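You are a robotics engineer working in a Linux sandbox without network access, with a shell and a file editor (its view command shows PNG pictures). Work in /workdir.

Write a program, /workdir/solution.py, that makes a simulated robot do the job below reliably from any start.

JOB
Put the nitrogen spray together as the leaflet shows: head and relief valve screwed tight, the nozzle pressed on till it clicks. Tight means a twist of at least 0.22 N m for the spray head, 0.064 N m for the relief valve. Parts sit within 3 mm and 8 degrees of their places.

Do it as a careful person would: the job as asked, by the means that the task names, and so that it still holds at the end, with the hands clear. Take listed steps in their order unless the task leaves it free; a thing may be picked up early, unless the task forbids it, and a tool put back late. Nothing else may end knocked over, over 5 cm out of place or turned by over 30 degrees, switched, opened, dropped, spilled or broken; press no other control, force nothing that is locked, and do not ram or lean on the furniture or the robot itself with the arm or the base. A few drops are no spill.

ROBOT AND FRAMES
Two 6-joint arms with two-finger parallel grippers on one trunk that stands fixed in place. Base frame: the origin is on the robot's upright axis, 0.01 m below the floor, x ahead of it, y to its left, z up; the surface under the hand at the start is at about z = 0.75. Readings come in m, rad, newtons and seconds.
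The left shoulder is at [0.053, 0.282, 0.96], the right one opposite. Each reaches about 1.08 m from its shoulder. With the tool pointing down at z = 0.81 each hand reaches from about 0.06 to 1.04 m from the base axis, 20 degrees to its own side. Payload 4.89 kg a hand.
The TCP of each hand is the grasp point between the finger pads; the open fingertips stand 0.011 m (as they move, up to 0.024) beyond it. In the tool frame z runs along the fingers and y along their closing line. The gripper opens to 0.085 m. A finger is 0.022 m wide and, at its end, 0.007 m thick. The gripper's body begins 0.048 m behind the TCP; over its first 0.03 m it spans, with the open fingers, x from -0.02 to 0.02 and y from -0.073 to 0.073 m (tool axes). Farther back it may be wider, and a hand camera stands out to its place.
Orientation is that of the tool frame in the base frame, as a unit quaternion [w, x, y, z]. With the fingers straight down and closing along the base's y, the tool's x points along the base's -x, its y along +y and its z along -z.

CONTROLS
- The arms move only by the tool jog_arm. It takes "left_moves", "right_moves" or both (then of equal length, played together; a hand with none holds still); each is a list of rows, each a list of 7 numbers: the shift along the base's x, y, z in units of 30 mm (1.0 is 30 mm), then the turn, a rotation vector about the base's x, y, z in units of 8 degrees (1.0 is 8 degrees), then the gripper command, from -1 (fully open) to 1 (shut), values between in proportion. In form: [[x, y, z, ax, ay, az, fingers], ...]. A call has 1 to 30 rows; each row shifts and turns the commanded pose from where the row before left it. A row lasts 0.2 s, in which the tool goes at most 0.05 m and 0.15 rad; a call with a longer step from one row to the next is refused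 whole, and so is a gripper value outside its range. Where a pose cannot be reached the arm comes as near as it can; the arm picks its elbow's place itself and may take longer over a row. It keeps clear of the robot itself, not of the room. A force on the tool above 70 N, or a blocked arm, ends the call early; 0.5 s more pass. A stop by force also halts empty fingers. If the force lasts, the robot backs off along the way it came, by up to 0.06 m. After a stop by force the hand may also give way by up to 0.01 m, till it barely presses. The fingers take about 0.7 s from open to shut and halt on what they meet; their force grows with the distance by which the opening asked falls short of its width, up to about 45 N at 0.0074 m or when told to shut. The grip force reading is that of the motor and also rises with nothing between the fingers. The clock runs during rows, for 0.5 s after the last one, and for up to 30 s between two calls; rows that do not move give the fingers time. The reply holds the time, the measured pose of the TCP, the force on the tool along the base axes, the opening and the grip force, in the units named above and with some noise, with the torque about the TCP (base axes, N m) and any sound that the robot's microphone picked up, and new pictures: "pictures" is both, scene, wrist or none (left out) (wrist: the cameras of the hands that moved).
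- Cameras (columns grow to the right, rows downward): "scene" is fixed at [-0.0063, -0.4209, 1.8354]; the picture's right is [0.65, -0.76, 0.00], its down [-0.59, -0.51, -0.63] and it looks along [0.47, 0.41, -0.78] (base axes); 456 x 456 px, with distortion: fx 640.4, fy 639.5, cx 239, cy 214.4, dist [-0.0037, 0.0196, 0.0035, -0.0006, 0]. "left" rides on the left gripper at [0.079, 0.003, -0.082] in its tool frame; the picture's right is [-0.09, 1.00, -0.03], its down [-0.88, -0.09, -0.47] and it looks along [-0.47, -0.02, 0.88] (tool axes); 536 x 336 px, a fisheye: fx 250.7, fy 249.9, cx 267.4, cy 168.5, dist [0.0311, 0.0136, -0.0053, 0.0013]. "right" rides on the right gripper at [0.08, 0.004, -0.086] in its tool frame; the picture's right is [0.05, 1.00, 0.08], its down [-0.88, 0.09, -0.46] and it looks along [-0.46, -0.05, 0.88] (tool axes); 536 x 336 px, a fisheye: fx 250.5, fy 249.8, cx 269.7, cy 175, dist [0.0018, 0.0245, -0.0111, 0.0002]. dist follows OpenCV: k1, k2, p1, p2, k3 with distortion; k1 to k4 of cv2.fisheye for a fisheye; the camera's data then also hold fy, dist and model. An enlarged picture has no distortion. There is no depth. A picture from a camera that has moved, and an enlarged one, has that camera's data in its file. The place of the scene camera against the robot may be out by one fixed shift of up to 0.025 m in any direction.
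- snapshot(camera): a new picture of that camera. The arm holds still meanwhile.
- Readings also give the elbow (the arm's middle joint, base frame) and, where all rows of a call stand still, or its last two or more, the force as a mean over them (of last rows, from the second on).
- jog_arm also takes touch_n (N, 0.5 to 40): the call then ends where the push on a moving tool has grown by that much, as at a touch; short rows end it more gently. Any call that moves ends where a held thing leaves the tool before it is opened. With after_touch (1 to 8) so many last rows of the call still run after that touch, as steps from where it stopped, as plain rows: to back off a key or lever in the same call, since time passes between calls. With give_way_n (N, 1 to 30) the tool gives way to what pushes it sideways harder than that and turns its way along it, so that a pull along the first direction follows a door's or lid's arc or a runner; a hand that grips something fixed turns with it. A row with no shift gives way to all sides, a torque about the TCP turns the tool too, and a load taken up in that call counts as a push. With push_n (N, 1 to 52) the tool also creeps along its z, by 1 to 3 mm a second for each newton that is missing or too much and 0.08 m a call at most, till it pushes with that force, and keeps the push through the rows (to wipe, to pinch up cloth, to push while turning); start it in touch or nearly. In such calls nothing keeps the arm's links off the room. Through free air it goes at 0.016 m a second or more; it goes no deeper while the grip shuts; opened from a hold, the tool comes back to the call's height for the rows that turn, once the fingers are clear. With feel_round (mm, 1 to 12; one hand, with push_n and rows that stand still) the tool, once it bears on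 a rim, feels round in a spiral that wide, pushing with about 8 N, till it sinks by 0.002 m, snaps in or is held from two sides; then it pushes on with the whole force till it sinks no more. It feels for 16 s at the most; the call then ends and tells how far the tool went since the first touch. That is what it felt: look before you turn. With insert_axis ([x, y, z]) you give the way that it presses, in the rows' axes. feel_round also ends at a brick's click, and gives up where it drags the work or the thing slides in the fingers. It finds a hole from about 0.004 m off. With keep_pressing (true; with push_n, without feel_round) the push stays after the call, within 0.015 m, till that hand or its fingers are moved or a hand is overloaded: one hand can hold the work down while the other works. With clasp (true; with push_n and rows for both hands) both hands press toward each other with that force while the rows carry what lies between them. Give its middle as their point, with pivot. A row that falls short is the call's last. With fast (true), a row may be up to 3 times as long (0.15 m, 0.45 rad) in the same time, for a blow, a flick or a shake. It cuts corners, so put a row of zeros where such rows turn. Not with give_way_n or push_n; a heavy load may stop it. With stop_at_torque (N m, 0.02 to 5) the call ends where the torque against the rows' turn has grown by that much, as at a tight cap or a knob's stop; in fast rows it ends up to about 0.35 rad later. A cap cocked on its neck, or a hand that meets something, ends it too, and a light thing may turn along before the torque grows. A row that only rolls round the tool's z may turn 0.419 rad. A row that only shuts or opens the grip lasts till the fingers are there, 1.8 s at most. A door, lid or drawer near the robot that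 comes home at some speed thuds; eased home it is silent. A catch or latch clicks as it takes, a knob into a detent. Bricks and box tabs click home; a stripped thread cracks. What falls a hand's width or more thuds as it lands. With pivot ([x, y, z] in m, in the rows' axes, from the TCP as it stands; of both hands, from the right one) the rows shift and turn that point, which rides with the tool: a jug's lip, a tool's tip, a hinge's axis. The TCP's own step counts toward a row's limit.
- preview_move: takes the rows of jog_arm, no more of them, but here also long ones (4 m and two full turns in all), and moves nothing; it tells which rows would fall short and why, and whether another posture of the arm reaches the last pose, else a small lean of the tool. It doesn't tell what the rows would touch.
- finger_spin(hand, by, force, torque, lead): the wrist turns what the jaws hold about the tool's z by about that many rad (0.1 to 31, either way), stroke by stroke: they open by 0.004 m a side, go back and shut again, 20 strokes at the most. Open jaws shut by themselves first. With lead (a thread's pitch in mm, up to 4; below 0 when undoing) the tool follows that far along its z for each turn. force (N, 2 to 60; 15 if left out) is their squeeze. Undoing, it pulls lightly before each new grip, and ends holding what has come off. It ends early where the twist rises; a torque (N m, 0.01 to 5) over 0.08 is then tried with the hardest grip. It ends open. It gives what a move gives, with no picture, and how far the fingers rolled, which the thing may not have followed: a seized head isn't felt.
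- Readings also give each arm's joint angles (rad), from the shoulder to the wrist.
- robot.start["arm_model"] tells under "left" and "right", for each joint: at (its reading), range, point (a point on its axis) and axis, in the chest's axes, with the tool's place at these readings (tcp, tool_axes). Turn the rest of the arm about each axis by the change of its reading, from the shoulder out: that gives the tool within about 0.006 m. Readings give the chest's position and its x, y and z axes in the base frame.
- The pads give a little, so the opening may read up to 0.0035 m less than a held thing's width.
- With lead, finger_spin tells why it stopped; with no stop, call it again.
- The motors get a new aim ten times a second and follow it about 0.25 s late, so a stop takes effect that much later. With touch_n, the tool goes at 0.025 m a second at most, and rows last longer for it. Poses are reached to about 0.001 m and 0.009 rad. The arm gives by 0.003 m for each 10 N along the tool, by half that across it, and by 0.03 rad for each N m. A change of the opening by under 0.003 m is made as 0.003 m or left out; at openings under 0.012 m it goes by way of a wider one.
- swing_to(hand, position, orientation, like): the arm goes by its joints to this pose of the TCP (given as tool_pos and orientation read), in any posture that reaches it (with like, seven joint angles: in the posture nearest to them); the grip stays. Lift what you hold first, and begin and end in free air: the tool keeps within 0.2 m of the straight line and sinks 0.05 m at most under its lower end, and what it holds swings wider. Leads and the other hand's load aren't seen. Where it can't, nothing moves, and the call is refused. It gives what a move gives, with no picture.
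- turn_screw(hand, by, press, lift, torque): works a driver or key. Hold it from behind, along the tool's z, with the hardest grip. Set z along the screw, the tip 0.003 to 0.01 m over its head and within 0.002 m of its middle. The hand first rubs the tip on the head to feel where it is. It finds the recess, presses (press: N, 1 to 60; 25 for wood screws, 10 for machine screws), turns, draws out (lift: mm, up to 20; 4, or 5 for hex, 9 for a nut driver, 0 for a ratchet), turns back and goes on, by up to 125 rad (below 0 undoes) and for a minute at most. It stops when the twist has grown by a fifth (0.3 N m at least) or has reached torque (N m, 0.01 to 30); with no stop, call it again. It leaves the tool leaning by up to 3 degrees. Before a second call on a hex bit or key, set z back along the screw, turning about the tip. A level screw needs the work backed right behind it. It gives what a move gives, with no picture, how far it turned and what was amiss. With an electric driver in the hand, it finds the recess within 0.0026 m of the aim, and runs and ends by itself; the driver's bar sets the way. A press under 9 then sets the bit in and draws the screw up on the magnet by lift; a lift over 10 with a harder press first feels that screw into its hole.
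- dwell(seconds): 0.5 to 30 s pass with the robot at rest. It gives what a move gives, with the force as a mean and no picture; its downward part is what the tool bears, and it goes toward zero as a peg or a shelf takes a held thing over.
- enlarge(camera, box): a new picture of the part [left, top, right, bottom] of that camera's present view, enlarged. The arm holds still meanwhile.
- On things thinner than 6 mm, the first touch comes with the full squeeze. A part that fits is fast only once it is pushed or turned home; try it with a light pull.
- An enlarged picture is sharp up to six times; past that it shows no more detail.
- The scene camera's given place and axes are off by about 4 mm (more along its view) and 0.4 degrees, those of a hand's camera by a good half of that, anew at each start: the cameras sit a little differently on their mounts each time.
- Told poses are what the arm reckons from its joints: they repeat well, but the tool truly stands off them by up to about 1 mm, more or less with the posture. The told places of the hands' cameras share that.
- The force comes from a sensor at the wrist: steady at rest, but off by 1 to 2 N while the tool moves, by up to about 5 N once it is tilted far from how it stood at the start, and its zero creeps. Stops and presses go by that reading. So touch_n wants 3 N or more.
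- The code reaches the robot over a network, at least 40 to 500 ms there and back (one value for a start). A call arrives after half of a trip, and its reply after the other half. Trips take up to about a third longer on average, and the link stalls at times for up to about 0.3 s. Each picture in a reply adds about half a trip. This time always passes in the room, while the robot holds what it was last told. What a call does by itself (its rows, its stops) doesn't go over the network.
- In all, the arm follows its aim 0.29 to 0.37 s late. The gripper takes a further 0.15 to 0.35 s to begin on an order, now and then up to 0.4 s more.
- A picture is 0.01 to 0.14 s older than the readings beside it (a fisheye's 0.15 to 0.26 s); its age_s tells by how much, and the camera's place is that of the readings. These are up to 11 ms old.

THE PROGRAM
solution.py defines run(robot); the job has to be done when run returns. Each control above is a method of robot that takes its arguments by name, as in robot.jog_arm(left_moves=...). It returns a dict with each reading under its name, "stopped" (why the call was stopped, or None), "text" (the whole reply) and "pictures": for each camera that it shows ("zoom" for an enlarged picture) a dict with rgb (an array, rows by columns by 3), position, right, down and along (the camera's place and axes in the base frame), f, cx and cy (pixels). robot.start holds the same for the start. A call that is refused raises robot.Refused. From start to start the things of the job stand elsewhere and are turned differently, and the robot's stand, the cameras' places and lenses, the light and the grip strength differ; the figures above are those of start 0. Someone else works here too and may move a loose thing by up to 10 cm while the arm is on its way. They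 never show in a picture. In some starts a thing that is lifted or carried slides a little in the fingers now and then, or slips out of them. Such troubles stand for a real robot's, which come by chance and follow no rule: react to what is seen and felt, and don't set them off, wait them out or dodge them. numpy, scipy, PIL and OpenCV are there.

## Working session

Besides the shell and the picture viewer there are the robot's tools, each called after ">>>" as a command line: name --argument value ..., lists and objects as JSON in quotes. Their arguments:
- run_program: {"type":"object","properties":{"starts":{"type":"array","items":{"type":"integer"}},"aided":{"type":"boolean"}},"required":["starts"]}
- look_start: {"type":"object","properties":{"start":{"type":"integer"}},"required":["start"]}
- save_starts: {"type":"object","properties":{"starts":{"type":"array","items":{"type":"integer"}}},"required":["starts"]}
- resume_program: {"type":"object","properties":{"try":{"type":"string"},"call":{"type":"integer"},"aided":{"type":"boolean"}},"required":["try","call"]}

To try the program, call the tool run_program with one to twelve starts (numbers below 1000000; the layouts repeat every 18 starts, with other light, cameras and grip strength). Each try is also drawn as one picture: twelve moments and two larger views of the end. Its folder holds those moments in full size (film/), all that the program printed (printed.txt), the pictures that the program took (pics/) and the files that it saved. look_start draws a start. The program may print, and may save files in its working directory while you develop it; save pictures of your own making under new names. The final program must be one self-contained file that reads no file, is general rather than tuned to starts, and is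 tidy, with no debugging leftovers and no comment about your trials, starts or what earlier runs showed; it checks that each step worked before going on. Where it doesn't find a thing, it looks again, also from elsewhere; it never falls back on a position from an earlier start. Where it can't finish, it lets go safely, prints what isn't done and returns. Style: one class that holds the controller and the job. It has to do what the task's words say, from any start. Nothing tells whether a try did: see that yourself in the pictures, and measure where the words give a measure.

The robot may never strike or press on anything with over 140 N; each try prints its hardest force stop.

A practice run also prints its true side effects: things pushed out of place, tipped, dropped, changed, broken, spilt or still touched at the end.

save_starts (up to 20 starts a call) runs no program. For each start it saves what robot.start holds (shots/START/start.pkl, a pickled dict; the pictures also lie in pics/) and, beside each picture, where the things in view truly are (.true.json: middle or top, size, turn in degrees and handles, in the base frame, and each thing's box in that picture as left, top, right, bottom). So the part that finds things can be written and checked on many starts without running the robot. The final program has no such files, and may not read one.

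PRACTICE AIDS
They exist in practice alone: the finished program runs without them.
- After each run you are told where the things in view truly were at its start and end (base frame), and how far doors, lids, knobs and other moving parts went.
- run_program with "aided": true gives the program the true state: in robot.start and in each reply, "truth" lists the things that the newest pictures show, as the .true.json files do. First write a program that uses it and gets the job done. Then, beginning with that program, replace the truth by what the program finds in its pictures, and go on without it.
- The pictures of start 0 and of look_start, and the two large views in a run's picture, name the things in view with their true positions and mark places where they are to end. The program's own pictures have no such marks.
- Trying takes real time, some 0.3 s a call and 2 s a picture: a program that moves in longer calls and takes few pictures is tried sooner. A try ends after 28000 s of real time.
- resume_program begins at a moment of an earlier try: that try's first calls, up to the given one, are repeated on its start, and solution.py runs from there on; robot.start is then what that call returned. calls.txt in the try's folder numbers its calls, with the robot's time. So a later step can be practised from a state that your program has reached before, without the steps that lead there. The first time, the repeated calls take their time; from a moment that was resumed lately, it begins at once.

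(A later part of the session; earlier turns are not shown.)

```bash
cd /workdir; cat dev/m5.py dev/m9.py; cat dev/dbg.py dev/t1.py dev/mk.sh
```

```text
    # ---------------------------------------------------------------- screwing and pressing

    def crown(self, name):
        """Tool pose that grips a seated part from above, and the openings at which it holds and clears it."""
        width, front, opening = self.metres(THINGS[name].crown)
        pose = self.poses[name]
        return pose_of(pose[:3, 3] + (front + finger_length(width)) * Z, axes_of(-Z, pose[:3, 0])), width, opening

    def strokes(self, name, hand, count, first=0.0):
        """Count grips evenly round a seated part, and how far each can be turned back and on; both 0 if it is barred."""
        pose, _, opening = self.crown(name)
        poses = spun(pose, first + angles(72))
        order = np.argsort(self.posture(hand, poses).roll)
        room = np.min([self.elbow_room(hand, shifted(poses[order], lift * Z), opening, [name]) for lift in (0, 0.045)], 0)
        barred = np.flatnonzero(np.pad(room <= 0, 1, constant_values=True)) - 1
        places = np.argsort(order)[::72 // count]
        back = places - barred[np.searchsorted(barred, places, "right") - 1] - 1
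        on = barred[np.searchsorted(barred, places)] - places - 1
        return poses[::72 // count], *radians(5) * np.maximum([back, on], 0)

    def take_hold(self, name, hand, pose, readings=1):
        """Grips a seated part from above; gives the tool's load just before, or None if it did not get the part."""
        _, width, opening = self.crown(name)
        hold = inv(self.poses[name]) @ pose
        if norm((self.tool(hand) - pose)[:3, 3]) < 0.006:
            there = not self.move(hand, pose, rest=4)
        else:
            self.park(OTHER[hand])
            self.grip(hand, opening)
            there = self.travel(hand, shifted(pose, 0.04 * Z), rest=5)
        if (there and self.track_canister([self.zoom(hand, self.poses[name][:3, 3], 0.1)])
                and self.lower_to(hand, self.poses[name] @ hold)):
            free = self.load(hand, readings)
            if self.close_on(hand, width):
                return free
        return None

    def turn_with(self, name, hand, before):
        """Notes that a seated part has turned with the tool since that stood at the given pose."""
        turn = np.diff(self.posture(hand, np.array([before, self.tool(hand)])).roll)[0]
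        pitch = self.metres(THINGS[name].thread.pitch) if name != "nozzle" else 0
        sunk = min(pitch * turn / (2 * pi), (self.poses[name] - self.seat(name, "home"))[2, 3])
        self.note(name, shifted(spun(self.poses[name], -turn), -sunk * Z))
        self.count_as_fitted(name)

    def run_down(self, hand, thread, angle, free):
        """Turns the gripped part briskly; tells whether it met resistance."""
        rows = int(angle / radians(5)) + 1
        for steps in np.array_split(np.full(rows, angle / rows), rows // 24 + 1):
            stopped = self.follow(hand, spun(self.tool(hand), np.cumsum([0, 0, 0, *steps])), rest=3,
                                  push_n=thread.push, stop_at_torque=thread.snug)
            if stopped or self.load(hand).torque - free.torque > thread.snug + 0.04:
                return True
        return False

    def tighten(self, hand, thread, angle, free, margin):
        """Turns the gripped part in small steps till it bears the torque wanted, with a margin; gives what it bore."""
        self.follow(hand, [], rest=5, push_n=thread.final_push)
        torques, borne = [0, 0], 0
        for _ in range(int(angle / thread.step)):
            self.follow(hand, [spun(self.tool(hand), thread.step)], rest=0, push_n=thread.final_push)
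            torques.append(self.load(hand).torque - free.torque)
            borne = max(borne, np.mean(torques[-3:]))
            if borne > thread.tight + margin:
                break
        return borne

    def screw(self, name):
        """Turns a seated part down, stroke by stroke, till it is tight; tells whether it got tight.

        The hand bears down all the while, so that the canister's foot does not turn on the board.
        """
        thread, grips = THINGS[name].thread, (2, pi / 2) if name == "head" else (72,)
        hand = max(self.nearer_first(self.poses[name][:3, 3]), key=lambda hand: min(self.strokes(name, hand, 72)[2].max(), 5))
        snug, tight, margin = False, False, 0.06
        for _ in range(16):
            poses, _, room = self.strokes(name, hand, *grips)
            if room.max() < radians(20):
                raise RuntimeError(f"there is no room to turn the {name}")
            free = self.take_hold(name, hand, poses[room.argmax()], 6 if snug else 1)
            if not free:
                break
            before = self.tool(hand)
            if snug:
                borne = self.tighten(hand, thread, min(room.max(), 12 * thread.step), free, margin)
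                snug, tight, margin = borne > thread.tight / 2, borne > thread.tight + margin, max(0.6 * margin, 0.02)
            else:
                snug = self.run_down(hand, thread, room.max(), free)
            self.turn_with(name, hand, before)
            self.ease(hand, free)
            self.grip(hand, self.crown(name)[2])
            if tight:
                break
        self.let_go(hand, self.crown(name)[2])
        return tight

    def press(self, name):
        """Turns the seated nozzle to point away from the valve and presses it on; tells whether it clicked."""
        wanted = wrap(bearing(self.poses[name][:3, 0]) - bearing(self.seat(name, "home")[:3, 0]))
        choices = [(abs(turn - wanted) + 0.2 * rank + 0.02 * self.effort(hand, [pose])[0], hand, pose, turn)
                   for rank, hand in enumerate(self.nearer_first(self.poses[name][:3, 3]))
                   for pose, back, on in zip(*self.strokes(name, hand, 2)) if back + on
                   for turn in [np.clip(wanted, -back, on)]]
        if not choices:
            raise RuntimeError(f"there is no room to press the {name} on")
        _, hand, pose, turn = min(choices, key=lambda choice: choice[0])
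        free = self.take_hold(name, hand, pose)
        if free:
            before = self.tool(hand)
            self.move(hand, spun(before, turn), step=0.012, push_n=8)
            self.turn_with(name, hand, before)
            for push in (20, 35, 52):
                self.follow(hand, [], rest=8, push_n=push)
                if "snap" in self.news:
                    break
            self.note(name, shifted(self.poses[name], (self.tool(hand) - before)[2, 3] * Z))
            self.ease(hand, free)
        self.let_go(hand, self.crown(name)[2])
        return "snap" in self.news

    # ---------------------------------------------------------------- the job

    def is_home(self, name):
        turn = turn_between(self.poses[name], self.seat(name, "home"))[2] if name == "nozzle" else 0
        return name in self.solids and self.is_seated(name, "home") and abs(turn) < radians(4)

    def fit_part(self, name):
        """Sets a part on its seat, fastens it if it has to be, and sees that it is home."""
        fasten = {"head": self.screw, "valve": self.screw, "nozzle": self.press}.get(name)
        for _ in range(4):
            self.mount(name)
            if not fasten:
                return
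            fast = fasten(name)
            self.count_as_fitted(name, False)
            self.look_again(name)
            if fast and self.is_home(name):
                self.count_as_fitted(name)
                return
        raise RuntimeError(f"the {name} did not go home")

    def clear_hands(self):
        for hand in HANDS:
            if self.arms[hand].held:
                self.put_down(hand)
            elif self.arms[hand].opening == 0:
                self.let_go(hand)
        for hand in HANDS:
            self.park(hand) or self.rise(hand, 0.1, touch_n=8)

    def assemble(self):
        to_do = list(PARTS)
        try:
            self.survey()
            while to_do:
                self.fit_part(to_do[0])
                print(f"The {to_do.pop(0)} is in place.")
        except (RuntimeError, self.robot.Refused) as trouble:
            print(f"Stopped, as {trouble}. Not done: {', '.join(to_do)}.")
        self.clear_hands()


def run(robot):
    SprayAssembly(robot).assemble()

import pickle, time, traceback
np.set_printoptions(precision=4, suppress=True, linewidth=190)
NAMES=dict(ring='sealing ring',tube='dip tube',head='spray head',valve='relief valve',nozzle='spray nozzle',canister='spray canister')
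CEN=dict(ring=(0,0,2.5),tube=(0,0,58),head=(0,5.2,28),valve=(0,0,11),nozzle=(15.2,0,23.8),canister=(0,0,60.5))
LIMIT=760
def mm(v): return '['+' '.join('%.1f'%(1000*x) for x in np.ravel(v))+']'
def draw(s,v,items,size=300,txt=''):
    k=2; im=cv2.resize(np.clip(v.rgb*115/np.median(v.rgb),0,255).astype(np.uint8),None,fx=k,fy=k); A=[]
    for name,pose in items:
        r=s.edges(v,s.outline(v,name,pose),pose,0); px=(s.project(v,placed(pose,r[:,:3]))+.5)*k-.5; e=s.misfit(v,pose,r)
        for p,ok,x in zip(px,r[:,6],e): cv2.circle(im,tuple((p*8).astype(int)),20,(0,255,0) if ok and abs(x)<2 else (255,0,255),-1,cv2.LINE_AA,3)
    im=cv2.resize(im,(size,size),interpolation=cv2.INTER_AREA); cv2.putText(im,txt,(3,12),0,.45,(255,255,0)); return im
class Debug(SprayAssembly):
    def __init__(s,robot):
        super().__init__(robot); s.T={t['name']:t for t in robot.start.get('truth') or []}; s.n=0; s.V=[]; s.k=0; s.fits=[]
    def p(s,*a): print('%4d %4.0fs'%(s.n,s.reading['time_s']),*a,file=open('log.txt','a'),flush=True)
    def state(s): return pickle.loads(pickle.dumps(s.state0()))
    def state0(s): return dict(reading={k:v for k,v in s.reading.items() if k!='pictures'},arms={h:Record(**{**vars(a),'lens':{**a.lens,'rgb':np.zeros(a.lens['rgb'].shape[:2]+(0,))}}) for h,a in s.arms.items()},scale=s.scale,poses=dict(s.poses),leaflet=s.leaflet,solids=dict(s.solids),shapes=dict(s.shapes),fitted=dict(s.fitted),T=s.T)
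    def dump(s,tag,items,st,**kw):
        s.k+=1; f='%02d_%s'%(s.k,tag); V=s.V[-6:]
        pickle.dump(dict(st=st,views=[{**vars(v),'tints':{},'camera':v.cam0,'rgb':cv2.imencode('.jpg',v.rgb.round().astype(np.uint8),[1,97,7,0x111111])[1]} for v in V],**kw),open(f+'.pkl','wb'))
        if V: cv2.imwrite(f+'.jpg',np.hstack([draw(s,v,items,400,f) for v in V])[...,::-1])
        return f
    def call(s,control,**a):
        r=super().call(control,**a); s.n+=1
        if s.n==LIMIT: raise RuntimeError('TEST LIMIT')
        for t in r.get('truth') or []: s.T[t['name']]=t
        if s.trace is not None: s.trace.append((-np.degrees(turn_between(s.t0,s.tool(s.th))[2]),r[s.th+'_wrist_torque'][2]))
        if r['stopped'] and 'as much as was asked' not in r['stopped'] and 'torque grew' not in r['stopped']: s.p('STOP',r['stopped'][:110])
        ex=[l for l in r['text'].split('\n') if not l.startswith(('left','right','chest','time_s','taken')) and 'times; it has' not in l and 'stops so far' not in l and l!=r['stopped']]
        if ex: s.p('TEXT',ex)
        return r
    def zoom(s,*a):
        v=super().zoom(*a); v.cam0=v.camera; s.V.append(v); return v
    def fit(s,name,*a,**k):
        f=super().fit(name,*a,**k); s.fits.append((name,f,len(a)<4 and not k)); return f
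    def err(s,name,pose):
        t=s.T.get(NAMES[name]); o='at %s ax %s'%(pose[:3,3].round(3),pose[:3,2].round(2))
        return o+(' err %s tilt %s'%(mm(placed(pose,s.metres(CEN[name]))-t['centre']),t['tilt']) if t else '')
    def st(s,h,tag=''):
        r=s.reading; s.p(tag,s.tool(h)[:3,3],'yaw %.1f'%np.degrees(bearing(s.tool(h)[:3,0])),'F',r[h+'_contact_force'],'T',r[h+'_wrist_torque'],'w',r[h+'_gripper_width'],r[h+'_finger_force'])
    def overview(s,c):
        s.V=[]; r=super().overview(c); s.p('overview',len(r),s.dump('overview',[],s.state())); return r
    def calibrate(s,h,views):
        r=super().calibrate(h,views); t=s.T.get('spray canister'); s.p('cal',h,r,t and mm(r[:3]-[*t['centre'][:2],t['foot_top_z'][1]]),mm(s.arms[h].correction[:3,3])); return r
    def inspect(s,name,near,expected=None):
        s.V=[]; s.fits=[]; st=s.state(); r=super().inspect(name,near,expected)
        F=sorted([f for n,f,full in s.fits if full and n==name],key=lambda f:-f.match)
        f=s.dump('inspect_'+name,[(name,F[0].pose)] if F else [],st,name=name,near=near,expected=expected)
        alt=[g.match for g in F if g.pose[:3,2]@F[0].pose[:3,2]<.8]
        s.p(f,r,*(['m %.2f alt %.2f'%(F[0].match,max(alt+[0])),s.err(name,F[0].pose)] if F else ['nothing near',near])); return r
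    def route(s,h,g):
        r=super().route(h,g)
        if r is None: s.p('no route',h,g[:3,3],s.clearance(h,np.array([s.tool(h),g])))
        return r
    def pick(s,name,way):
        s.V=[]; s.fits=[]; st=s.state(); p0=s.poses[name]; r=super().pick(name,way); F=max([f for n,f,_ in s.fits if n==name],key=lambda f:f.match)
        s.p(s.dump('pick_'+name,[(name,F.pose)],st,way=way),r,way.hand,'tilt %.0f cam %.1f open %.0f'%(np.degrees(np.arcsin(-way.hold[2,2])),way.hold[2,0],way.opening*1000),'m %.2f'%F.match,'moved',mm((F.pose-p0)[:3,3]),'w',s.width(way.hand),s.reading[way.hand+'_finger_force']); return r
    def take_aim(s,h):
        s.V=[]; s.fits=[]; st=pickle.loads(pickle.dumps(s.state())); n=s.arms[h].held; p0=s.held_pose(h); c0=s.poses['canister']; r=super().take_aim(h); p=s.held_pose(h)
        s.p(s.dump('aim_'+n,[(n,p),('canister',s.poses['canister'])],st,hand=h),r,'can',[round(float(f.match),2) for k,f,_ in s.fits if k=='canister'],mm((s.poses['canister']-c0)[:2,3]),'part',[round(float(f.match),2) for k,f,full in s.fits if k==n and full],mm((p-p0)[:3,3]@s.tool(h)[:3,:3]),'%.1fdeg'%np.degrees(norm(turn_between(p,p0)))); return r
    def rise(s,h,by,**o):
        r=super().rise(h,by,**o); n=s.arms[h].held
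        if by<0 and n and 'touch_n' in o: s.p('  touch' if r else '  no touch',n,mm((s.held_pose(h)-s.seat(n,'loose'))[:3,3]))
        return r
    def put_down(s,h):
        n=s.arms[h].held; super().put_down(h); s.p('put down',n,s.poses[n][:3,3])
    def mount(s,n):
        super().mount(n); s.p('MOUNTED',n,mm((s.poses[n]-s.seat(n,'loose'))[:3,3]),'cpu %.0f'%time.process_time()); pickle.dump(s.state(),open('state_%d.pkl'%s.n,'wb'))

    def run_down(s,h,thread,angle,free):
        a=s.tool(h); r0=s.posture(h,a[None]).roll[0]; r=super().run_down(h,thread,angle,free); b=s.tool(h)
        s.p('  run',h,r,'%.0f of %.0f'%(np.degrees(s.posture(h,b[None]).roll[0]-r0),np.degrees(angle)),'z %.1f'%((a[2,3]-s.floor)/s.scale*1000),mm((b-a)[:3,3]),'F',s.reading[h+'_contact_force'],'T',s.reading[h+'_wrist_torque'],'w',s.width(h)); return r
    def tighten(s,h,thread,angle,free,m):
        s.trace=[]; s.th=h; s.t0=s.tool(h); r=super().tighten(h,thread,angle,free,m); T=s.trace; s.trace=None
        s.p('  tighten %.3f'%r,'zero %.3f'%free.torque,' '.join('%.0f'%(100*(t-free.torque)) for a,t in T),'%.0fdeg'%T[-1][0],'F',s.reading[h+'_contact_force'],mm((s.tool(h)-s.t0)[:3,3])); return r
    trace=None
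    def is_home(s,n):
        r=super().is_home(n); s.p('HOME',n,r,mm((s.poses[n]-s.seat(n,'home'))[:3,3]),'%.1f'%np.degrees(turn_between(s.poses[n],s.seat(n,'home'))[2])); s.tr('canister','head',n) if n!='head' else s.tr('canister',n); return r
    def fit_part(s,n):
        super().fit_part(n); s.p('DONE',n); pickle.dump(s.state(),open('state_%d.pkl'%s.n,'wb'))
    def press(s,n):
        s.p('press: off %.0f'%np.degrees(turn_between(s.poses[n],s.seat(n,'home'))[2])); r=super().press(n); s.p('pressed',r); return r
    def track_canister(s,views,needed=1):
        c0=s.poses['canister']; k=len(s.fits); r=super().track_canister(views,needed); c=s.poses['canister']
        if len(views)==1 and not s.arms[views[0].hand].held:
            s.V=views; t=s.T.get('spray canister')
            s.p('  ',s.dump('track',[('canister',c)],s.state()),[round(float(f.match),2) for _,f,_ in s.fits[k:]],mm((c-c0)[:2,3]),'%.1fdeg'%np.degrees(turn_between(c0,c)[2]),t and (t['yaw'],t['tilt']))
        return r
    def lower_to(s,h,g):
        r=super().lower_to(h,g); d=(s.tool(h)-g)[:3,3]
        if not r or norm(d)>.0012: s.p('  lower',r,mm(d),s.reading[h+'_contact_force'])
        return r
    def close_on(s,h,w):
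        r=super().close_on(h,w); F=s.reading[h+'_contact_force']
        if not r or norm(np.array(F))>7: s.p('  close',r,'%.1f'%(w*1000),s.width(h),F)
        return r
    def restore(s,f):
        d=pickle.load(open('/workdir/runs/'+f,'rb')); st=d.get('st',d)
        for k in 'arms scale poses leaflet solids shapes fitted'.split(): setattr(s,k,st[k])
        return d
    def tr(s,*ns):
        s.p('  TRUE',*['%s %s yaw %s tilt %s %s|'%(n,t['centre'],t['yaw'],t['tilt'],t['foot_top_z']) for n in ns for t in [s.T.get(NAMES[n])] if t])
def resumed(robot,f):
    st=int(f.split('start')[1].split('/')[0]); real=robot.start
    first=pickle.load(open('/workdir/shots/%d/start.pkl'%(st%18),'rb'))
    s=Debug(Record(start=first)); s.robot=robot; s.reading.update(real); s.T={}; return s,s.restore(f)

def run(robot):
    s=Debug(robot)
    try: s.assemble()
    except Exception: s.p(traceback.format_exc(limit=-2)); print(traceback.format_exc(limit=-2))
    s.p('END cpu %.0f'%time.process_time())
#!/bin/bash
cd /workdir; cat dev/m[0-8].py dev/dbg.py - > solution.py; python3 -m py_compile solution.py
```

```bash
cd /workdir/runs; for k in 5 6 7 8 9 10; do echo "=== $k"; grep -E "tighten|HOME|STOP|TEXT|False" 031_start$k/log.txt | grep -v "run .* False" | cut -c1-190; done
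```

```text
=== 5
 140  361s STOP stopped in row 6 (left hand): the held thing left the tool; the commanded pose is now the measured one
 142  365s 14_pick_tube False left tilt 12 cam -1.0 open 30 m 0.95 moved [0.1 -0.3 0.0] w 0.0299 0.0
 173  440s STOP stopped in row 6 (left hand): the held thing left the tool; the commanded pose is now the measured one
 175  444s 18_pick_tube False left tilt 24 cam -0.9 open 30 m 0.96 moved [0.0 -0.6 0.0] w 0.0299 0.0
 317  786s   tighten 0.435 zero -0.022 8 38 39 53 2deg F [-6.5, 1.9, 43.3] [1.2 0.1 -2.7]
 327  805s HOME head True [0.0 0.0 -0.8] 129.2
 357  879s STOP stopped in row 10 (right hand): the held thing left the tool; the commanded pose is now the measured one
 357  879s TEXT ['heard: thud']
 366  901s 37_inspect_valve False m 0.06 alt 0.00 at [0.742 0.188 0.91 ] ax [-0.84  0.44  0.32] err [30.6 -30.8 155.0] tilt 92
 478 1200s   tighten 0.108 zero -0.025 -2 2 0 6 8 6 8 6 10 8 10 10 12 24deg F [-0.7, -1.3, 10.8] [0.5 0.2 -0.7]
 495 1224s   tighten 0.110 zero -0.027 -0 10 10 9 15 8deg F [-0.5, -0.9, 10.3] [0.3 0.2 -0.2]
 505 1241s HOME valve True [-0.1 -0.2 0.1] 162.8
 531 1312s STOP stopped in row 18 (left hand): the held thing left the tool; the commanded pose is now the measured one
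 566 1396s STOP stopped in row 9 (right hand): the held thing left the tool; the commanded pose is now the measured one
 566 1396s TEXT ['heard: thud']
 575 1418s 57_inspect_nozzle False m 0.00 alt 0.00 at [0.687 0.125 0.872] ax [ 0.01  1.   -0.04] err [-3.6 -10.1 116.9] tilt 90
 628 1552s TEXT ['heard: snap']
 637 1568s HOME nozzle True [-0.1 0.1 0.1] 0.8
=== 6
  67  158s 05_inspect_tube False m 0.44 alt 0.31 at [ 0.946 -0.165  0.706] ax [0.15 0.13 0.98] err [125.9 -186.2 1.0] tilt 88
 383  734s   tighten 0.293 zero 0.013 4 12 15 20 18 28 23 32 34 7deg F [-2.7, 1.5, 44.9] [0.7 -0.9 -2.2]
 393  751s HOME head True [0.0 0.0 -1.2] 144.3
 489  974s   tighten 0.128 zero 0.012 1 6 10 10 9 9 9 12 11 10 18 19deg F [0.6, -0.5, 10.6] [0.1 -0.3 -0.4]
 499  989s HOME valve True [0.3 -0.1 -0.1] -37.3
 536 1065s TEXT ['heard: snap']
 545 1080s HOME nozzle True [0.4 -0.1 0.1] -0.3
=== 7
 228  488s   tighten 0.368 zero 0.005 6 28 40 44 2deg F [-5.5, -3.1, 45.0] [0.7 0.6 -2.2]
 238  505s HOME head True [0.0 0.0 -0.0] -141.4
 425  845s   tighten 0.095 zero -0.015 0 8 8 12 2 0 10 8 2 8 8 8 6 24deg F [-0.6, -2.0, 9.7] [0.7 0.3 -1.0]
 444  865s   tighten 0.115 zero -0.012 0 10 11 13 6deg F [-0.4, 0.0, 11.2] [0.2 0.1 -0.2]
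 454  879s HOME valve True [-0.1 -0.0 0.4] -129.4
 494  952s TEXT ['heard: snap']
 503  966s HOME nozzle True [-0.0 -0.0 -0.2] 0.1
=== 8
  66  149s 05_inspect_tube False m 0.48 alt 0.42 at [ 0.826 -0.284  0.744] ax [ 0.49 -0.87  0.02] err [214.7 -705.9 -15.1] tilt 83
 235  495s   tighten 0.283 zero -0.020 8 36 49 1deg F [-6.8, 4.1, 44.5] [0.6 -0.2 -1.8]
 245  511s HOME head True [0.0 0.0 -1.6] -164.8
 360  766s   tighten 0.130 zero -0.010 5 8 11 9 9 10 11 12 16 16deg F [0.4, -0.7, 9.9] [0.1 -0.3 -0.2]
 370  780s HOME valve True [0.0 0.3 0.3] -101.7
 403  846s TEXT ['heard: snap']
 412  861s HOME nozzle True [0.1 0.1 -0.0] -0.8
=== 9
 127  285s STOP stopped in row 6 (right hand): the held thing left the tool; the commanded pose is now the measured one
 129  288s 12_pick_tube False right tilt 35 cam -0.8 open 30 m 0.97 moved [-0.1 8.5 0.0] w 0.0299 0.1
 142  309s STOP stopped in row 6 (right hand): the held thing left the tool; the commanded pose is now the measured one
 144  312s 14_pick_tube False right tilt 35 cam -0.8 open 30 m 0.95 moved [-0.0 -0.1 0.0] w 0.0299 0.0
 158  336s STOP stopped in row 4 (right hand): the held thing left the tool; the commanded pose is now the measured one
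 166  347s 17_inspect_tube False m 0.00 alt 0.00 at [ 0.829 -0.067  0.89 ] ax [-0.03 -0.99  0.11] err [0.4 67.4 143.4] tilt 88
 319  678s   tighten 0.370 zero -0.023 -14 20 42 48 2deg F [-4.9, 3.0, 44.7] [1.1 0.0 -4.0]
 329  693s HOME head True [0.0 0.0 -1.4] 66.0
 412  884s   tighten 0.145 zero -0.025 2 8 11 12 10 12 11 22 14deg F [-1.2, 1.6, 10.1] [0.7 0.2 -0.4]
 422  899s HOME valve True [0.2 0.2 -0.2] -27.2
 458  974s TEXT ['heard: snap']
 467  988s HOME nozzle True [-0.1 0.4 0.4] 0.6
=== 10
 223  526s   tighten 0.286 zero 0.012 2 39 47 1deg F [-5.6, -3.1, 44.1] [0.6 0.8 -2.2]
 233  544s HOME head True [0.0 0.0 -1.0] 45.9
 325  769s   tighten 0.135 zero 0.015 -0 8 8 8 8 12 10 10 12 12 14 16 22deg F [0.3, 0.8, 10.9] [0.1 0.8 -0.3]
 335  784s HOME valve True [-0.1 0.2 0.6] -129.1
 342  804s   close False 12.1 0.0 [-1.8, -0.2, 5.1]
 344  807s 32_pick_nozzle False left tilt 35 cam -0.8 open 30 m 0.79 moved [0.1 0.2 0.0] w 0.0299 0.1
 358  834s   close False 12.1 0.0 [-1.2, 0.6, 4.9]
 360  837s 34_pick_nozzle False left tilt 35 cam -0.8 open 30 m 0.85 moved [0.2 -0.1 0.0] w 0.0299 0.0
 421  969s TEXT ['heard: snap']
 430  982s HOME nozzle True [-0.1 -0.1 -0.1] -0.1
```

```bash
cd /workdir/runs; ls 031_start5 | head -100 | tr '\n' ' '; ls 031_start5/film
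```

```text
01_overview.jpg 01_overview.pkl 02_inspect_head.jpg 02_inspect_head.pkl 03_inspect_nozzle.jpg 03_inspect_nozzle.pkl 04_inspect_valve.jpg 04_inspect_valve.pkl 05_inspect_tube.jpg 05_inspect_tube.pkl 06_inspect_ring.jpg 06_inspect_ring.pkl 07_pick_ring.jpg 07_pick_ring.pkl 08_aim_ring.jpg 08_aim_ring.pkl 09_inspect_ring.jpg 09_inspect_ring.pkl 10_pick_tube.jpg 10_pick_tube.pkl 11_inspect_tube.jpg 11_inspect_tube.pkl 12_pick_tube.jpg 12_pick_tube.pkl 13_inspect_tube.jpg 13_inspect_tube.pkl 14_pick_tube.jpg 14_pick_tube.pkl 15_inspect_tube.jpg 15_inspect_tube.pkl 16_pick_tube.jpg 16_pick_tube.pkl 17_inspect_tube.jpg 17_inspect_tube.pkl 18_pick_tube.jpg 18_pick_tube.pkl 19_inspect_tube.jpg 19_inspect_tube.pkl 20_pick_tube.jpg 20_pick_tube.pkl 21_aim_tube.jpg 21_aim_tube.pkl 22_inspect_tube.jpg 22_inspect_tube.pkl 23_pick_head.jpg 23_pick_head.pkl 24_aim_head.jpg 24_aim_head.pkl 25_aim_head.jpg 25_aim_head.pkl 26_inspect_head.jpg 26_inspect_head.pkl 27_track.jpg 27_track.pkl 28_track.jpg 28_track.pkl 29_track.jpg 29_track.pkl 30_track.jpg 30_track.pkl 31_track.jpg 31_track.pkl 32_track.jpg 32_track.pkl 33_inspect_head.jpg 33_inspect_head.pkl 34_pick_valve.jpg 34_pick_valve.pkl 35_inspect_valve.jpg 35_inspect_valve.pkl 36_pick_valve.jpg 36_pick_valve.pkl 37_inspect_valve.jpg 37_inspect_valve.pkl 38_overview.jpg 38_overview.pkl 39_inspect_valve.jpg 39_inspect_valve.pkl 40_pick_valve.jpg 40_pick_valve.pkl 41_aim_valve.jpg 41_aim_valve.pkl 42_inspect_valve.jpg 42_inspect_valve.pkl 43_track.jpg 43_track.pkl 44_track.jpg 44_track.pkl 45_track.jpg 45_track.pkl 46_track.jpg 46_track.pkl 47_track.jpg 47_track.pkl 48_track.jpg 48_track.pkl 49_inspect_valve.jpg 49_inspect_valve.pkl 50_pick_nozzle.jpg 50_pick_nozzle.pkl 00_0s.png
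01_55s.png
02_92s.png
03_159s.png
04_256s.png
05_359s.png
06_554s.png
07_727s.png
08_901s.png
09_1115s.png
10_1303s.png
11_1572s.png
```

```bash
cd /workdir/runs; for k in 11 12 13 14 15 17; do echo "=== $k"; grep -E "tighten|HOME|STOP|TEXT|False" 031_start$k/log.txt | grep -v "run .* False" | cut -c1-190; done
```

```text
=== 11
 223  572s   tighten 0.403 zero 0.000 6 29 41 51 2deg F [-5.6, -2.8, 45.5] [0.6 0.3 -3.0]
 233  591s HOME head True [0.0 0.0 -0.4] 59.5
 243  620s STOP stopped in row 15 (left hand): the held thing left the tool; the commanded pose is now the measured one
 362  954s   tighten 0.127 zero -0.013 4 9 8 9 10 12 12 13 14deg F [1.0, 1.3, 9.1] [0.2 0.3 -0.1]
 372  970s HOME valve True [-0.3 -0.1 0.1] 10.5
 411 1071s TEXT ['heard: snap']
 421 1091s HOME nozzle True [-0.1 0.1 0.1] 2.1
=== 12
  48  113s 02_inspect_head False m 0.75 alt 0.25 at [0.664 0.061 0.74 ] ax [ 0.24 -0.15  0.96] err [-57.7 216.7 -5.1] tilt 0
 238  522s   tighten 0.286 zero 0.022 2 38 48 1deg F [-6.9, 2.7, 45.8] [0.7 -0.3 -1.6]
 248  539s HOME head True [0.0 0.0 -0.3] -45.2
 367  797s   tighten 0.105 zero 0.008 0 7 7 4 6 3 7 5 9 11 10 10 10 24deg F [0.3, -0.4, 9.2] [0.8 0.1 -0.9]
 385  817s   tighten 0.113 zero 0.020 3 10 9 15 6deg F [-2.4, -1.3, 11.3] [0.0 0.0 -0.2]
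 395  831s HOME valve True [-0.5 0.1 0.2] 163.2
 430  899s TEXT ['heard: snap']
 439  912s HOME nozzle True [-0.1 -0.2 -0.3] -0.8
=== 13
 217  544s   tighten 0.327 zero -0.010 -3 42 56 1deg F [-3.5, -1.7, 44.3] [0.1 0.0 -2.6]
 227  561s HOME head True [0.0 0.0 -0.6] -13.2
 346  846s   tighten 0.115 zero -0.018 -0 7 8 8 10 8 10 11 11 11 11 12 12 24deg F [0.0, 2.2, 10.0] [0.1 0.2 -0.5]
 361  866s   tighten 0.102 zero -0.013 -1 14 16 3deg F [-2.0, 0.3, 10.9] [0.3 0.1 -0.2]
 371  882s HOME valve True [0.0 -0.0 0.3] 143.0
 410  969s TEXT ['heard: snap']
 420  988s HOME nozzle True [-0.3 0.2 0.5] 0.1
=== 14
 241  589s   tighten 0.320 zero 0.007 2 15 19 29 33 33 4deg F [-6.3, -1.5, 43.8] [0.9 0.6 -1.9]
 251  607s HOME head True [0.0 0.0 -0.9] -163.5
 350  848s   tighten 0.108 zero 0.012 -1 8 9 9 6 12 8 9 11 13 9 9 8 24deg F [-2.8, -0.1, 10.9] [0.8 -0.2 -0.4]
 373  877s   tighten 0.100 zero 0.017 0 8 8 10 6 5 7 9 8 8 13 20deg F [-1.9, -1.1, 10.6] [0.6 -0.2 -1.2]
 383  893s HOME valve True [0.1 0.1 0.4] 40.9
 420  983s TEXT ['heard: snap']
 429  999s HOME nozzle True [0.0 0.1 -0.2] 1.5
=== 15
 245  582s   tighten 0.347 zero -0.033 -2 28 39 36 2deg F [-6.8, 3.2, 45.9] [0.8 -0.2 -1.3]
 255  599s HOME head True [0.0 0.0 -0.7] 81.1
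 343  812s   tighten 0.117 zero -0.050 -0 7 9 9 8 10 11 10 13 11 11 12 11 24deg F [0.6, 0.4, 12.1] [0.9 0.0 -0.6]
 358  832s   tighten 0.170 zero -0.040 0 24 27 4deg F [-1.1, 1.4, 10.6] [0.6 0.1 0.0]
 368  846s HOME valve True [-0.2 -0.1 0.4] -13.8
 426  995s TEXT ['heard: snap']
 435 1010s HOME nozzle True [0.1 -0.1 -0.3] -0.5
=== 17
  92  234s STOP stopped in row 22 (right hand): the held thing left the tool; the commanded pose is now the measured one
 110  272s STOP stopped in row 6 (left hand): the held thing left the tool; the commanded pose is now the measured one
 256  571s   tighten 0.330 zero -0.020 14 38 61 1deg F [-5.0, -2.4, 43.9] [0.5 0.1 -2.3]
 267  589s HOME head True [0.0 0.0 -0.5] -78.5
 381  866s   tighten 0.140 zero -0.023 0 10 12 12 11 4 11 15 15 15deg F [-1.3, -2.2, 11.8] [0.1 0.3 -0.5]
 391  881s HOME valve True [0.2 0.1 0.2] -145.3
 419  956s STOP stopped in row 6 (left hand): the held thing left the tool; the commanded pose is now the measured one
 421  959s 40_pick_nozzle False left tilt 35 cam -0.8 open 30 m 0.80 moved [-0.0 0.1 0.0] w 0.03 0.1
 469 1067s TEXT ['heard: snap']
 479 1083s HOME nozzle True [-0.0 0.2 -0.4] -0.3
```

```bash
cd /workdir/runs; sed -n '1,200p' 031_start5/log.txt | cut -c1-170 | grep -v "run \|track" | sed -n 8,75p
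```

```text
  72  201s 06_inspect_ring True m 0.92 alt 0.00 at [ 0.786 -0.022  0.758] ax [-0.   -0.01  1.  ] err [-0.5 1.1 0.7] tilt 0
  79  216s 07_pick_ring True right tilt 90 cam -0.0 open 28 m 0.91 moved [-0.1 0.2 0.0] w 0.0099 46.4
  84  230s 08_aim_ring None can [0.61, 0.54, 0.99] [0.3 0.0] part [0.7] [-0.3 -0.3 1.8] 0.3deg
  88  239s   touch ring [-0.0 0.1 13.2]
  97  261s 09_inspect_ring True m 0.82 alt 0.00 at [0.762 0.114 0.851] ax [-0.01 -0.    1.  ] err [0.4 -0.8 0.8] tilt 0
  97  261s MOUNTED ring [-0.6 -1.6 -0.0] cpu 10
  97  261s DONE ring
 104  278s 10_pick_tube True left tilt -0 cam 1.0 open 30 m 0.85 moved [0.2 -1.2 0.0] w 0.0125 46.8
 106  289s   touch tube [-79.3 99.1 -21.4]
 108  292s put down tube [0.6837 0.2148 0.7514]
 114  303s 11_inspect_tube True m 0.85 alt 0.00 at [0.683 0.214 0.752] ax [-0.54  0.83  0.12] err [0.9 0.5 -0.0] tilt 83
 122  324s 12_pick_tube True left tilt -0 cam -1.0 open 30 m 0.95 moved [-0.2 0.4 0.0] w 0.0119 46.2
 124  331s   touch tube [-79.2 99.4 -20.7]
 126  335s put down tube [0.6837 0.2151 0.7521]
 132  345s 13_inspect_tube True m 0.94 alt 0.00 at [0.683 0.215 0.753] ax [-0.54  0.83  0.12] err [0.6 0.8 0.7] tilt 83
 140  361s STOP stopped in row 6 (left hand): the held thing left the tool; the commanded pose is now the measured one
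 142  365s 14_pick_tube False left tilt 12 cam -1.0 open 30 m 0.95 moved [0.1 -0.3 0.0] w 0.0299 0.0
 148  375s 15_inspect_tube True m 0.94 alt 0.00 at [0.681 0.216 0.753] ax [-0.54  0.83  0.12] err [0.3 0.1 0.9] tilt 83
 155  389s 16_pick_tube True left tilt 12 cam -1.0 open 30 m 0.95 moved [-0.0 -0.1 0.0] w 0.0119 46.8
 158  406s   touch tube [-70.4 85.8 -19.6]
 160  409s put down tube [0.6926 0.2016 0.7532]
 166  423s 17_inspect_tube True m 0.87 alt 0.00 at [0.693 0.203 0.753] ax [-0.49 -0.86  0.12] err [0.3 -0.4 0.4] tilt 83
 173  440s STOP stopped in row 6 (left hand): the held thing left the tool; the commanded pose is now the measured one
 175  444s 18_pick_tube False left tilt 24 cam -0.9 open 30 m 0.96 moved [0.0 -0.6 0.0] w 0.0299 0.0
 181  457s 19_inspect_tube True m 0.82 alt 0.00 at [0.69  0.198 0.753] ax [-0.5  -0.86  0.12] err [-0.2 -0.0 1.0] tilt 83
 188  474s 20_pick_tube True left tilt 35 cam -0.8 open 30 m 0.95 moved [0.3 -0.8 0.0] w 0.0125 46.9
 193  488s 21_aim_tube None can [0.84, 0.95, 0.98] [-0.6 0.9] part [0.91] [-2.4 -0.1 3.8] 2.9deg
 196  499s   touch tube [0.1 -0.2 -0.5]
 205  519s 22_inspect_tube True m 0.78 alt 0.00 at [0.763 0.115 0.774] ax [0.   0.01 1.  ] err [0.3 -0.5 2.2] tilt 0
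 205  519s MOUNTED tube [0.3 -0.4 0.8] cpu 18
 205  519s DONE tube
 212  535s 23_pick_head True left tilt 90 cam -0.0 open 71 m 0.65 moved [-0.8 -0.1 0.0] w 0.0536 46.5
 217  547s 24_aim_head None can [0.7, 0.76, 0.8] [-1.2 0.2] part [0.71] [-0.4 -0.8 -0.3] 0.5deg
 225  561s   touch head [0.3 0.6 5.1]
 230  566s 25_aim_head None can [0.66, 0.69, 0.79] [-0.0 0.5] part [0.72] [0.6 -0.1 -0.2] 0.2deg
 239  582s   touch head [-0.5 0.9 5.4]
 244  591s   touch head [0.4 0.3 0.3]
 253  610s 26_inspect_head True m 0.65 alt 0.00 at [0.763 0.116 0.862] ax [-0.   -0.02  1.  ] err [0.6 -0.1 1.2] tilt 0
 253  610s MOUNTED head [0.0 0.0 -0.6] cpu 19
 317  786s   tighten 0.435 zero -0.022 8 38 39 53 2deg F [-6.5, 1.9, 43.3] [1.2 0.1 -2.7]
 327  805s 33_inspect_head True m 0.74 alt 0.00 at [0.767 0.115 0.857] ax [-0.   -0.01  1.  ] err [0.5 0.3 1.6] tilt 0
 327  805s HOME head True [0.0 0.0 -0.8] 129.2
 327  805s   TRUE canister [0.766, 0.114, 0.808] yaw 93.0 tilt 0 [0.75, 0.866]| head [0.77, 0.111, 0.882] yaw -130.0 tilt 0 [0.855, 0.909]|
 327  805s DONE head
 336  828s 34_pick_valve True left tilt -40 cam -0.8 open 35 m 0.71 moved [2.0 -0.1 0.0] w 0.0168 46.9
 338  835s   touch valve [-52.2 90.6 -144.9]
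 340  838s put down valve [0.7257 0.2181 0.7587]
 346  849s 35_inspect_valve True m 0.83 alt 0.00 at [0.725 0.218 0.759] ax [-0.87 -0.5  -0.04] err [0.4 -0.4 0.7] tilt 92
 356  876s 36_pick_valve True right tilt 24 cam 0.9 open 25 m 0.78 moved [-0.2 1.2 0.0] w 0.0171 46.8
 357  879s STOP stopped in row 10 (right hand): the held thing left the tool; the commanded pose is now the measured one
 357  879s TEXT ['heard: thud']
 359  883s put down valve [0.7454 0.1888 0.9115]
 366  901s 37_inspect_valve False m 0.06 alt 0.00 at [0.742 0.188 0.91 ] ax [-0.84  0.44  0.32] err [30.6 -30.8 155.0] tilt 92
 379  930s overview 6 38_overview
 386  951s 39_inspect_valve True m 0.84 alt 0.63 at [0.693 0.222 0.759] ax [ 0.99  0.13 -0.03] err [0.5 0.0 1.0] tilt 92
 393  968s 40_pick_valve True left tilt 35 cam -0.8 open 35 m 0.86 moved [-0.1 -0.7 0.0] w 0.0171 46.9
 398  981s 41_aim_valve None can [0.53, 0.6, 0.65] [-0.8 1.1] part [0.77] [-0.3 0.1 0.1] 4.3deg
 401  989s   touch valve [0.0 0.3 0.6]
 410 1008s 42_inspect_valve True m 0.70 alt 0.00 at [0.777 0.129 0.904] ax [-0.01 -0.    1.  ] err [1.4 -0.2 1.3] tilt 0
 410 1008s MOUNTED valve [-0.1 -0.1 0.1] cpu 24
 478 1200s   tighten 0.108 zero -0.025 -2 2 0 6 8 6 8 6 10 8 10 10 12 24deg F [-0.7, -1.3, 10.8] [0.5 0.2 -0.7]
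 495 1224s   tighten 0.110 zero -0.027 -0 10 10 9 15 8deg F [-0.5, -0.9, 10.3] [0.3 0.2 -0.2]
 505 1241s 49_inspect_valve True m 0.80 alt 0.00 at [0.78  0.13  0.901] ax [0.01 0.01 1.  ] err [0.3 -0.1 1.1] tilt 0
 505 1241s HOME valve True [-0.1 -0.2 0.1] 162.8
 505 1241s   TRUE canister [0.767, 0.118, 0.808] yaw 86.0 tilt 0 [0.75, 0.866]| head [0.771, 0.114, 0.882] yaw -137.0 tilt 0 [0.855, 0.909]| valve [0.78, 0.13, 0.91] yaw 
 505 1241s DONE valve
 513 1261s 50_pick_nozzle True left tilt -25 cam -0.9 open 30 m 0.78 moved [-0.3 -0.4 0.0] w 0.0125 46.7
 515 1273s   touch nozzle [-84.9 46.2 -150.4]
```

```bash
cd /workdir/runs; ls 031_start5 | grep -v "^[0-9][0-9]_" ; ls | grep -v "_start[0-9]*$" | tail -5; du -sh /workdir/runs; df -h /workdir | tail -1
```

```text
calls.txt
film
film.png
log.txt
pics
printed.txt
solution.py
state_205.pkl
state_253.pkl
state_327.pkl
state_410.pkl
state_505.pkl
state_620.pkl
state_637.pkl
state_97.pkl
2.5G	/workdir/runs
/dev/vda        252G  3.9G   78G   5% /
```

View /workdir/runs/031_start5/film.png

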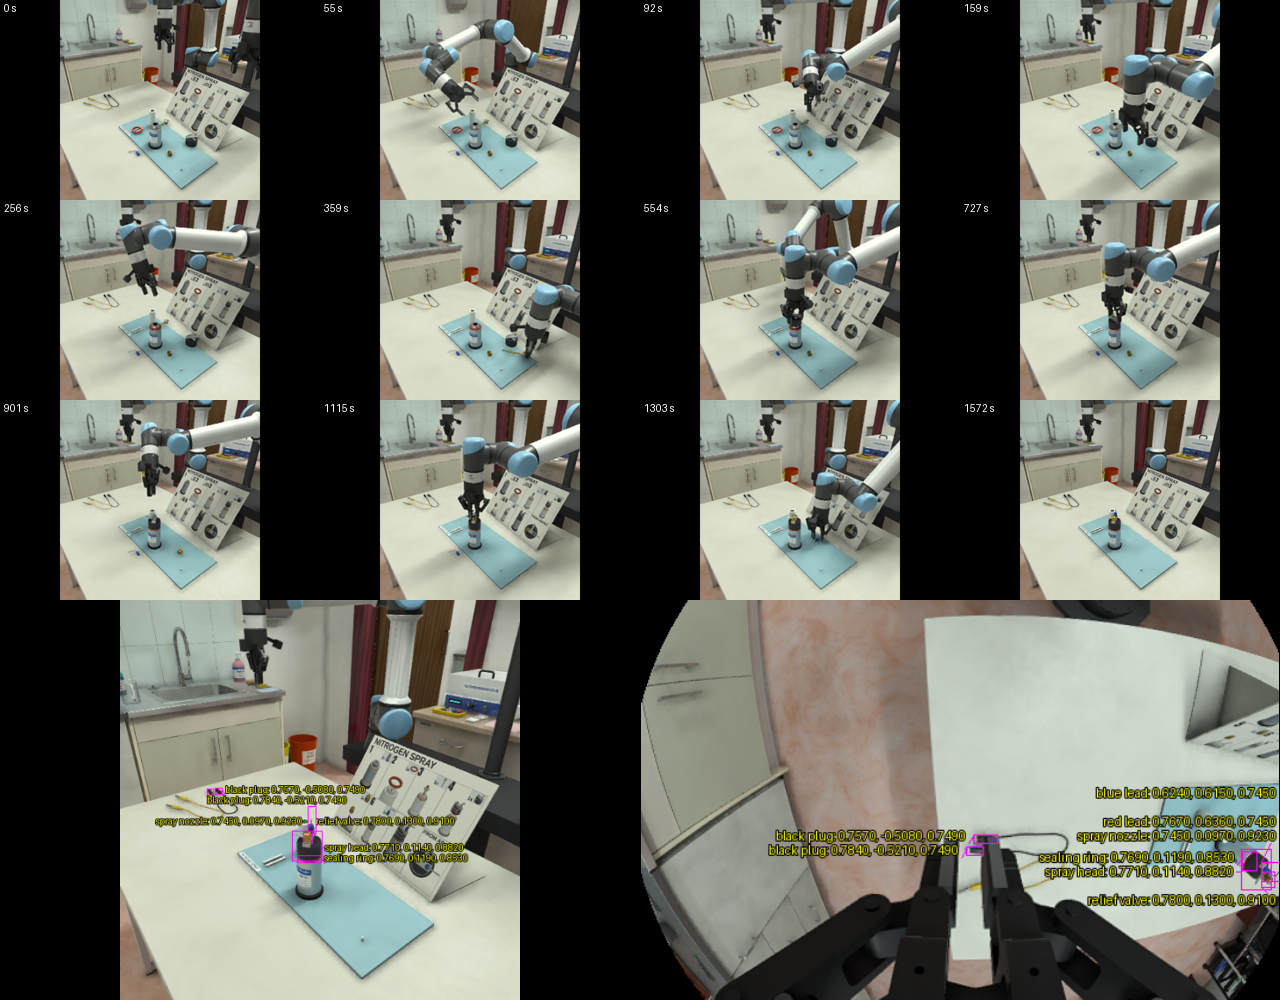

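```bash
cd /workdir/runs; for k in 5 6 7 8 9 10 11 12 13 14 15 17; do echo -n "$k: "; grep -E "_track|DONE" 031_start$k/log.txt | sed -E 's/.*deg \(([-0-9.]+), ([0-9]+)\).*/\1/; s/.*DONE (.*)/|/; s/.*None/?/' | tr '\n' ' '; echo; done; grep -E "run |tighten|track" 031_start14/log.txt | cut -c1-170
```

```text
5: | | 94.0 93.0 92.0 92.0 91.0 96.0 | 93.0 93.0 89.0 88.0 89.0 87.0 | 85.0 | 
6: | | -77.0 -77.0 -78.0 -79.0 -79.0 -79.0 | -81.0 -83.0 -83.0 -84.0 -82.0 | -85.0 | 
7: | | 94.0 93.0 93.0 93.0 94.0 | 91.0 91.0 91.0 90.0 93.0 92.0 | 91.0 | 
8: | | 99.0 97.0 95.0 92.0 79.0 | 77.0 78.0 77.0 77.0 77.0 | 75.0 | 
9: | | -78.0 -80.0 -80.0 -80.0 -77.0 | -79.0 -80.0 -80.0 -78.0 | -79.0 | 
10: | | 95.0 95.0 94.0 95.0 | 93.0 93.0 92.0 91.0 91.0 | 90.0 | 
11: | | 83.0 81.0 81.0 80.0 82.0 | 79.0 78.0 78.0 77.0 77.0 | 76.0 | 
12: | | -102.0 -103.0 -103.0 -103.0 -100.0 | -101.0 -101.0 -102.0 -102.0 -101.0 -103.0 | -103.0 | 
13: | | 89.0 88.0 88.0 87.0 87.0 90.0 | 88.0 88.0 88.0 87.0 86.0 | 86.0 | 
14: | | -81.0 -82.0 -83.0 -83.0 -84.0 -115.0 | -117.0 -117.0 -119.0 -119.0 -117.0 -121.0 | -124.0 | 
15: | | 89.0 89.0 89.0 88.0 90.0 | 88.0 87.0 87.0 86.0 85.0 | 84.0 | 
17: | | 88.0 87.0 86.0 86.0 90.0 | 88.0 88.0 88.0 88.0 88.0 | 87.0 | 
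 173  416s    17_track [0.62, 0.72] [-0.3 -0.6] -0.5deg (-81.0, 0)
 178  435s   run right False 170 of 170 z 172.2 [0.4 -0.1 -1.2] F [-2.8, -0.5, 15.5] T [-0.19, -0.1, 0.06] w 0.0506
 182  445s    18_track [0.54, 0.61] [0.5 0.2] 0.0deg (-82.0, 0)
 187  463s   run right False 180 of 180 z 170.8 [1.1 0.7 -1.1] F [-2.5, 0.2, 15.1] T [-0.1, 0.08, 0.04] w 0.0499
 191  472s    19_track [0.61, 0.69] [0.6 0.4] 0.0deg (-83.0, 0)
 200  498s   run right False 179 of 180 z 169.3 [0.2 0.1 -1.4] F [-1.8, 0.6, 16.3] T [0.22, 0.28, 0.04] w 0.0506
 204  508s    20_track [0.54, 0.61] [0.8 -0.1] -0.3deg (-83.0, 0)
 215  533s   run right False 180 of 180 z 168.2 [0.6 0.2 -1.2] F [-1.8, 1.6, 14.8] T [-0.12, 0.01, 0.05] w 0.0499
 219  543s    21_track [0.66, 0.75] [0.2 -0.1] -0.1deg (-84.0, 0)
 224  562s   run right True 133 of 180 z 167.2 [-0.9 0.8 -3.1] F [-0.2, 0.6, 0.5] T [-0.03, -0.22, -0.04] w 0.0509
 227  571s    22_track [0.55, 0.64] [-0.5 0.9] 2.2deg (-115.0, 0)
 241  589s   tighten 0.320 zero 0.007 2 15 19 29 33 33 4deg F [-6.3, -1.5, 43.8] [0.9 0.6 -1.9]
 285  677s    27_track [0.67, 0.78] [0.4 -0.5] 0.5deg (-117.0, 0)
 291  704s   run right False 330 of 330 z 191.5 [0.2 -0.2 -1.2] F [-1.2, 0.0, 7.7] T [-0.15, -0.27, 0.04] w 0.0163
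 297  720s    28_track [0.72, 0.79] [0.5 0.5] -0.5deg (-117.0, 0)
 303  748s   run right False 330 of 330 z 190.9 [0.8 0.4 -1.0] F [-1.9, 1.1, 6.8] T [-0.05, -0.18, 0.03] w 0.0163
 309  763s    29_track [0.69, 0.77] [0.6 0.7] -1.3deg (-119.0, 0)
 315  789s   run right False 330 of 330 z 190.5 [0.2 0.3 -1.0] F [-1.3, 0.3, 8.5] T [-0.05, -0.15, 0.03] w 0.0166
 320  803s    30_track [0.72, 0.77] [0.6 0.4] -0.2deg (-119.0, 0)
 324  815s   run right True 98 of 325 z 189.0 [0.1 -0.4 -0.3] F [-1.1, -0.2, 0.6] T [-0.05, -0.21, -0.01] w 0.0163
 327  820s    31_track [0.71, 0.77] [0.5 -0.5] 1.6deg (-117.0, 0)
 350  848s   tighten 0.108 zero 0.012 -1 8 9 9 6 12 8 9 11 13 9 9 8 24deg F [-2.8, -0.1, 10.9] [0.8 -0.2 -0.4]
 354  853s    32_track [0.73, 0.77] [0.3 2.1] -3.6deg (-121.0, 0)
 373  877s   tighten 0.100 zero 0.017 0 8 8 10 6 5 7 9 8 8 13 20deg F [-1.9, -1.1, 10.6] [0.6 -0.2 -1.2]
 414  969s    37_track [0.61, 0.64] [-0.2 -0.4] -0.3deg (-124.0, 0)
```

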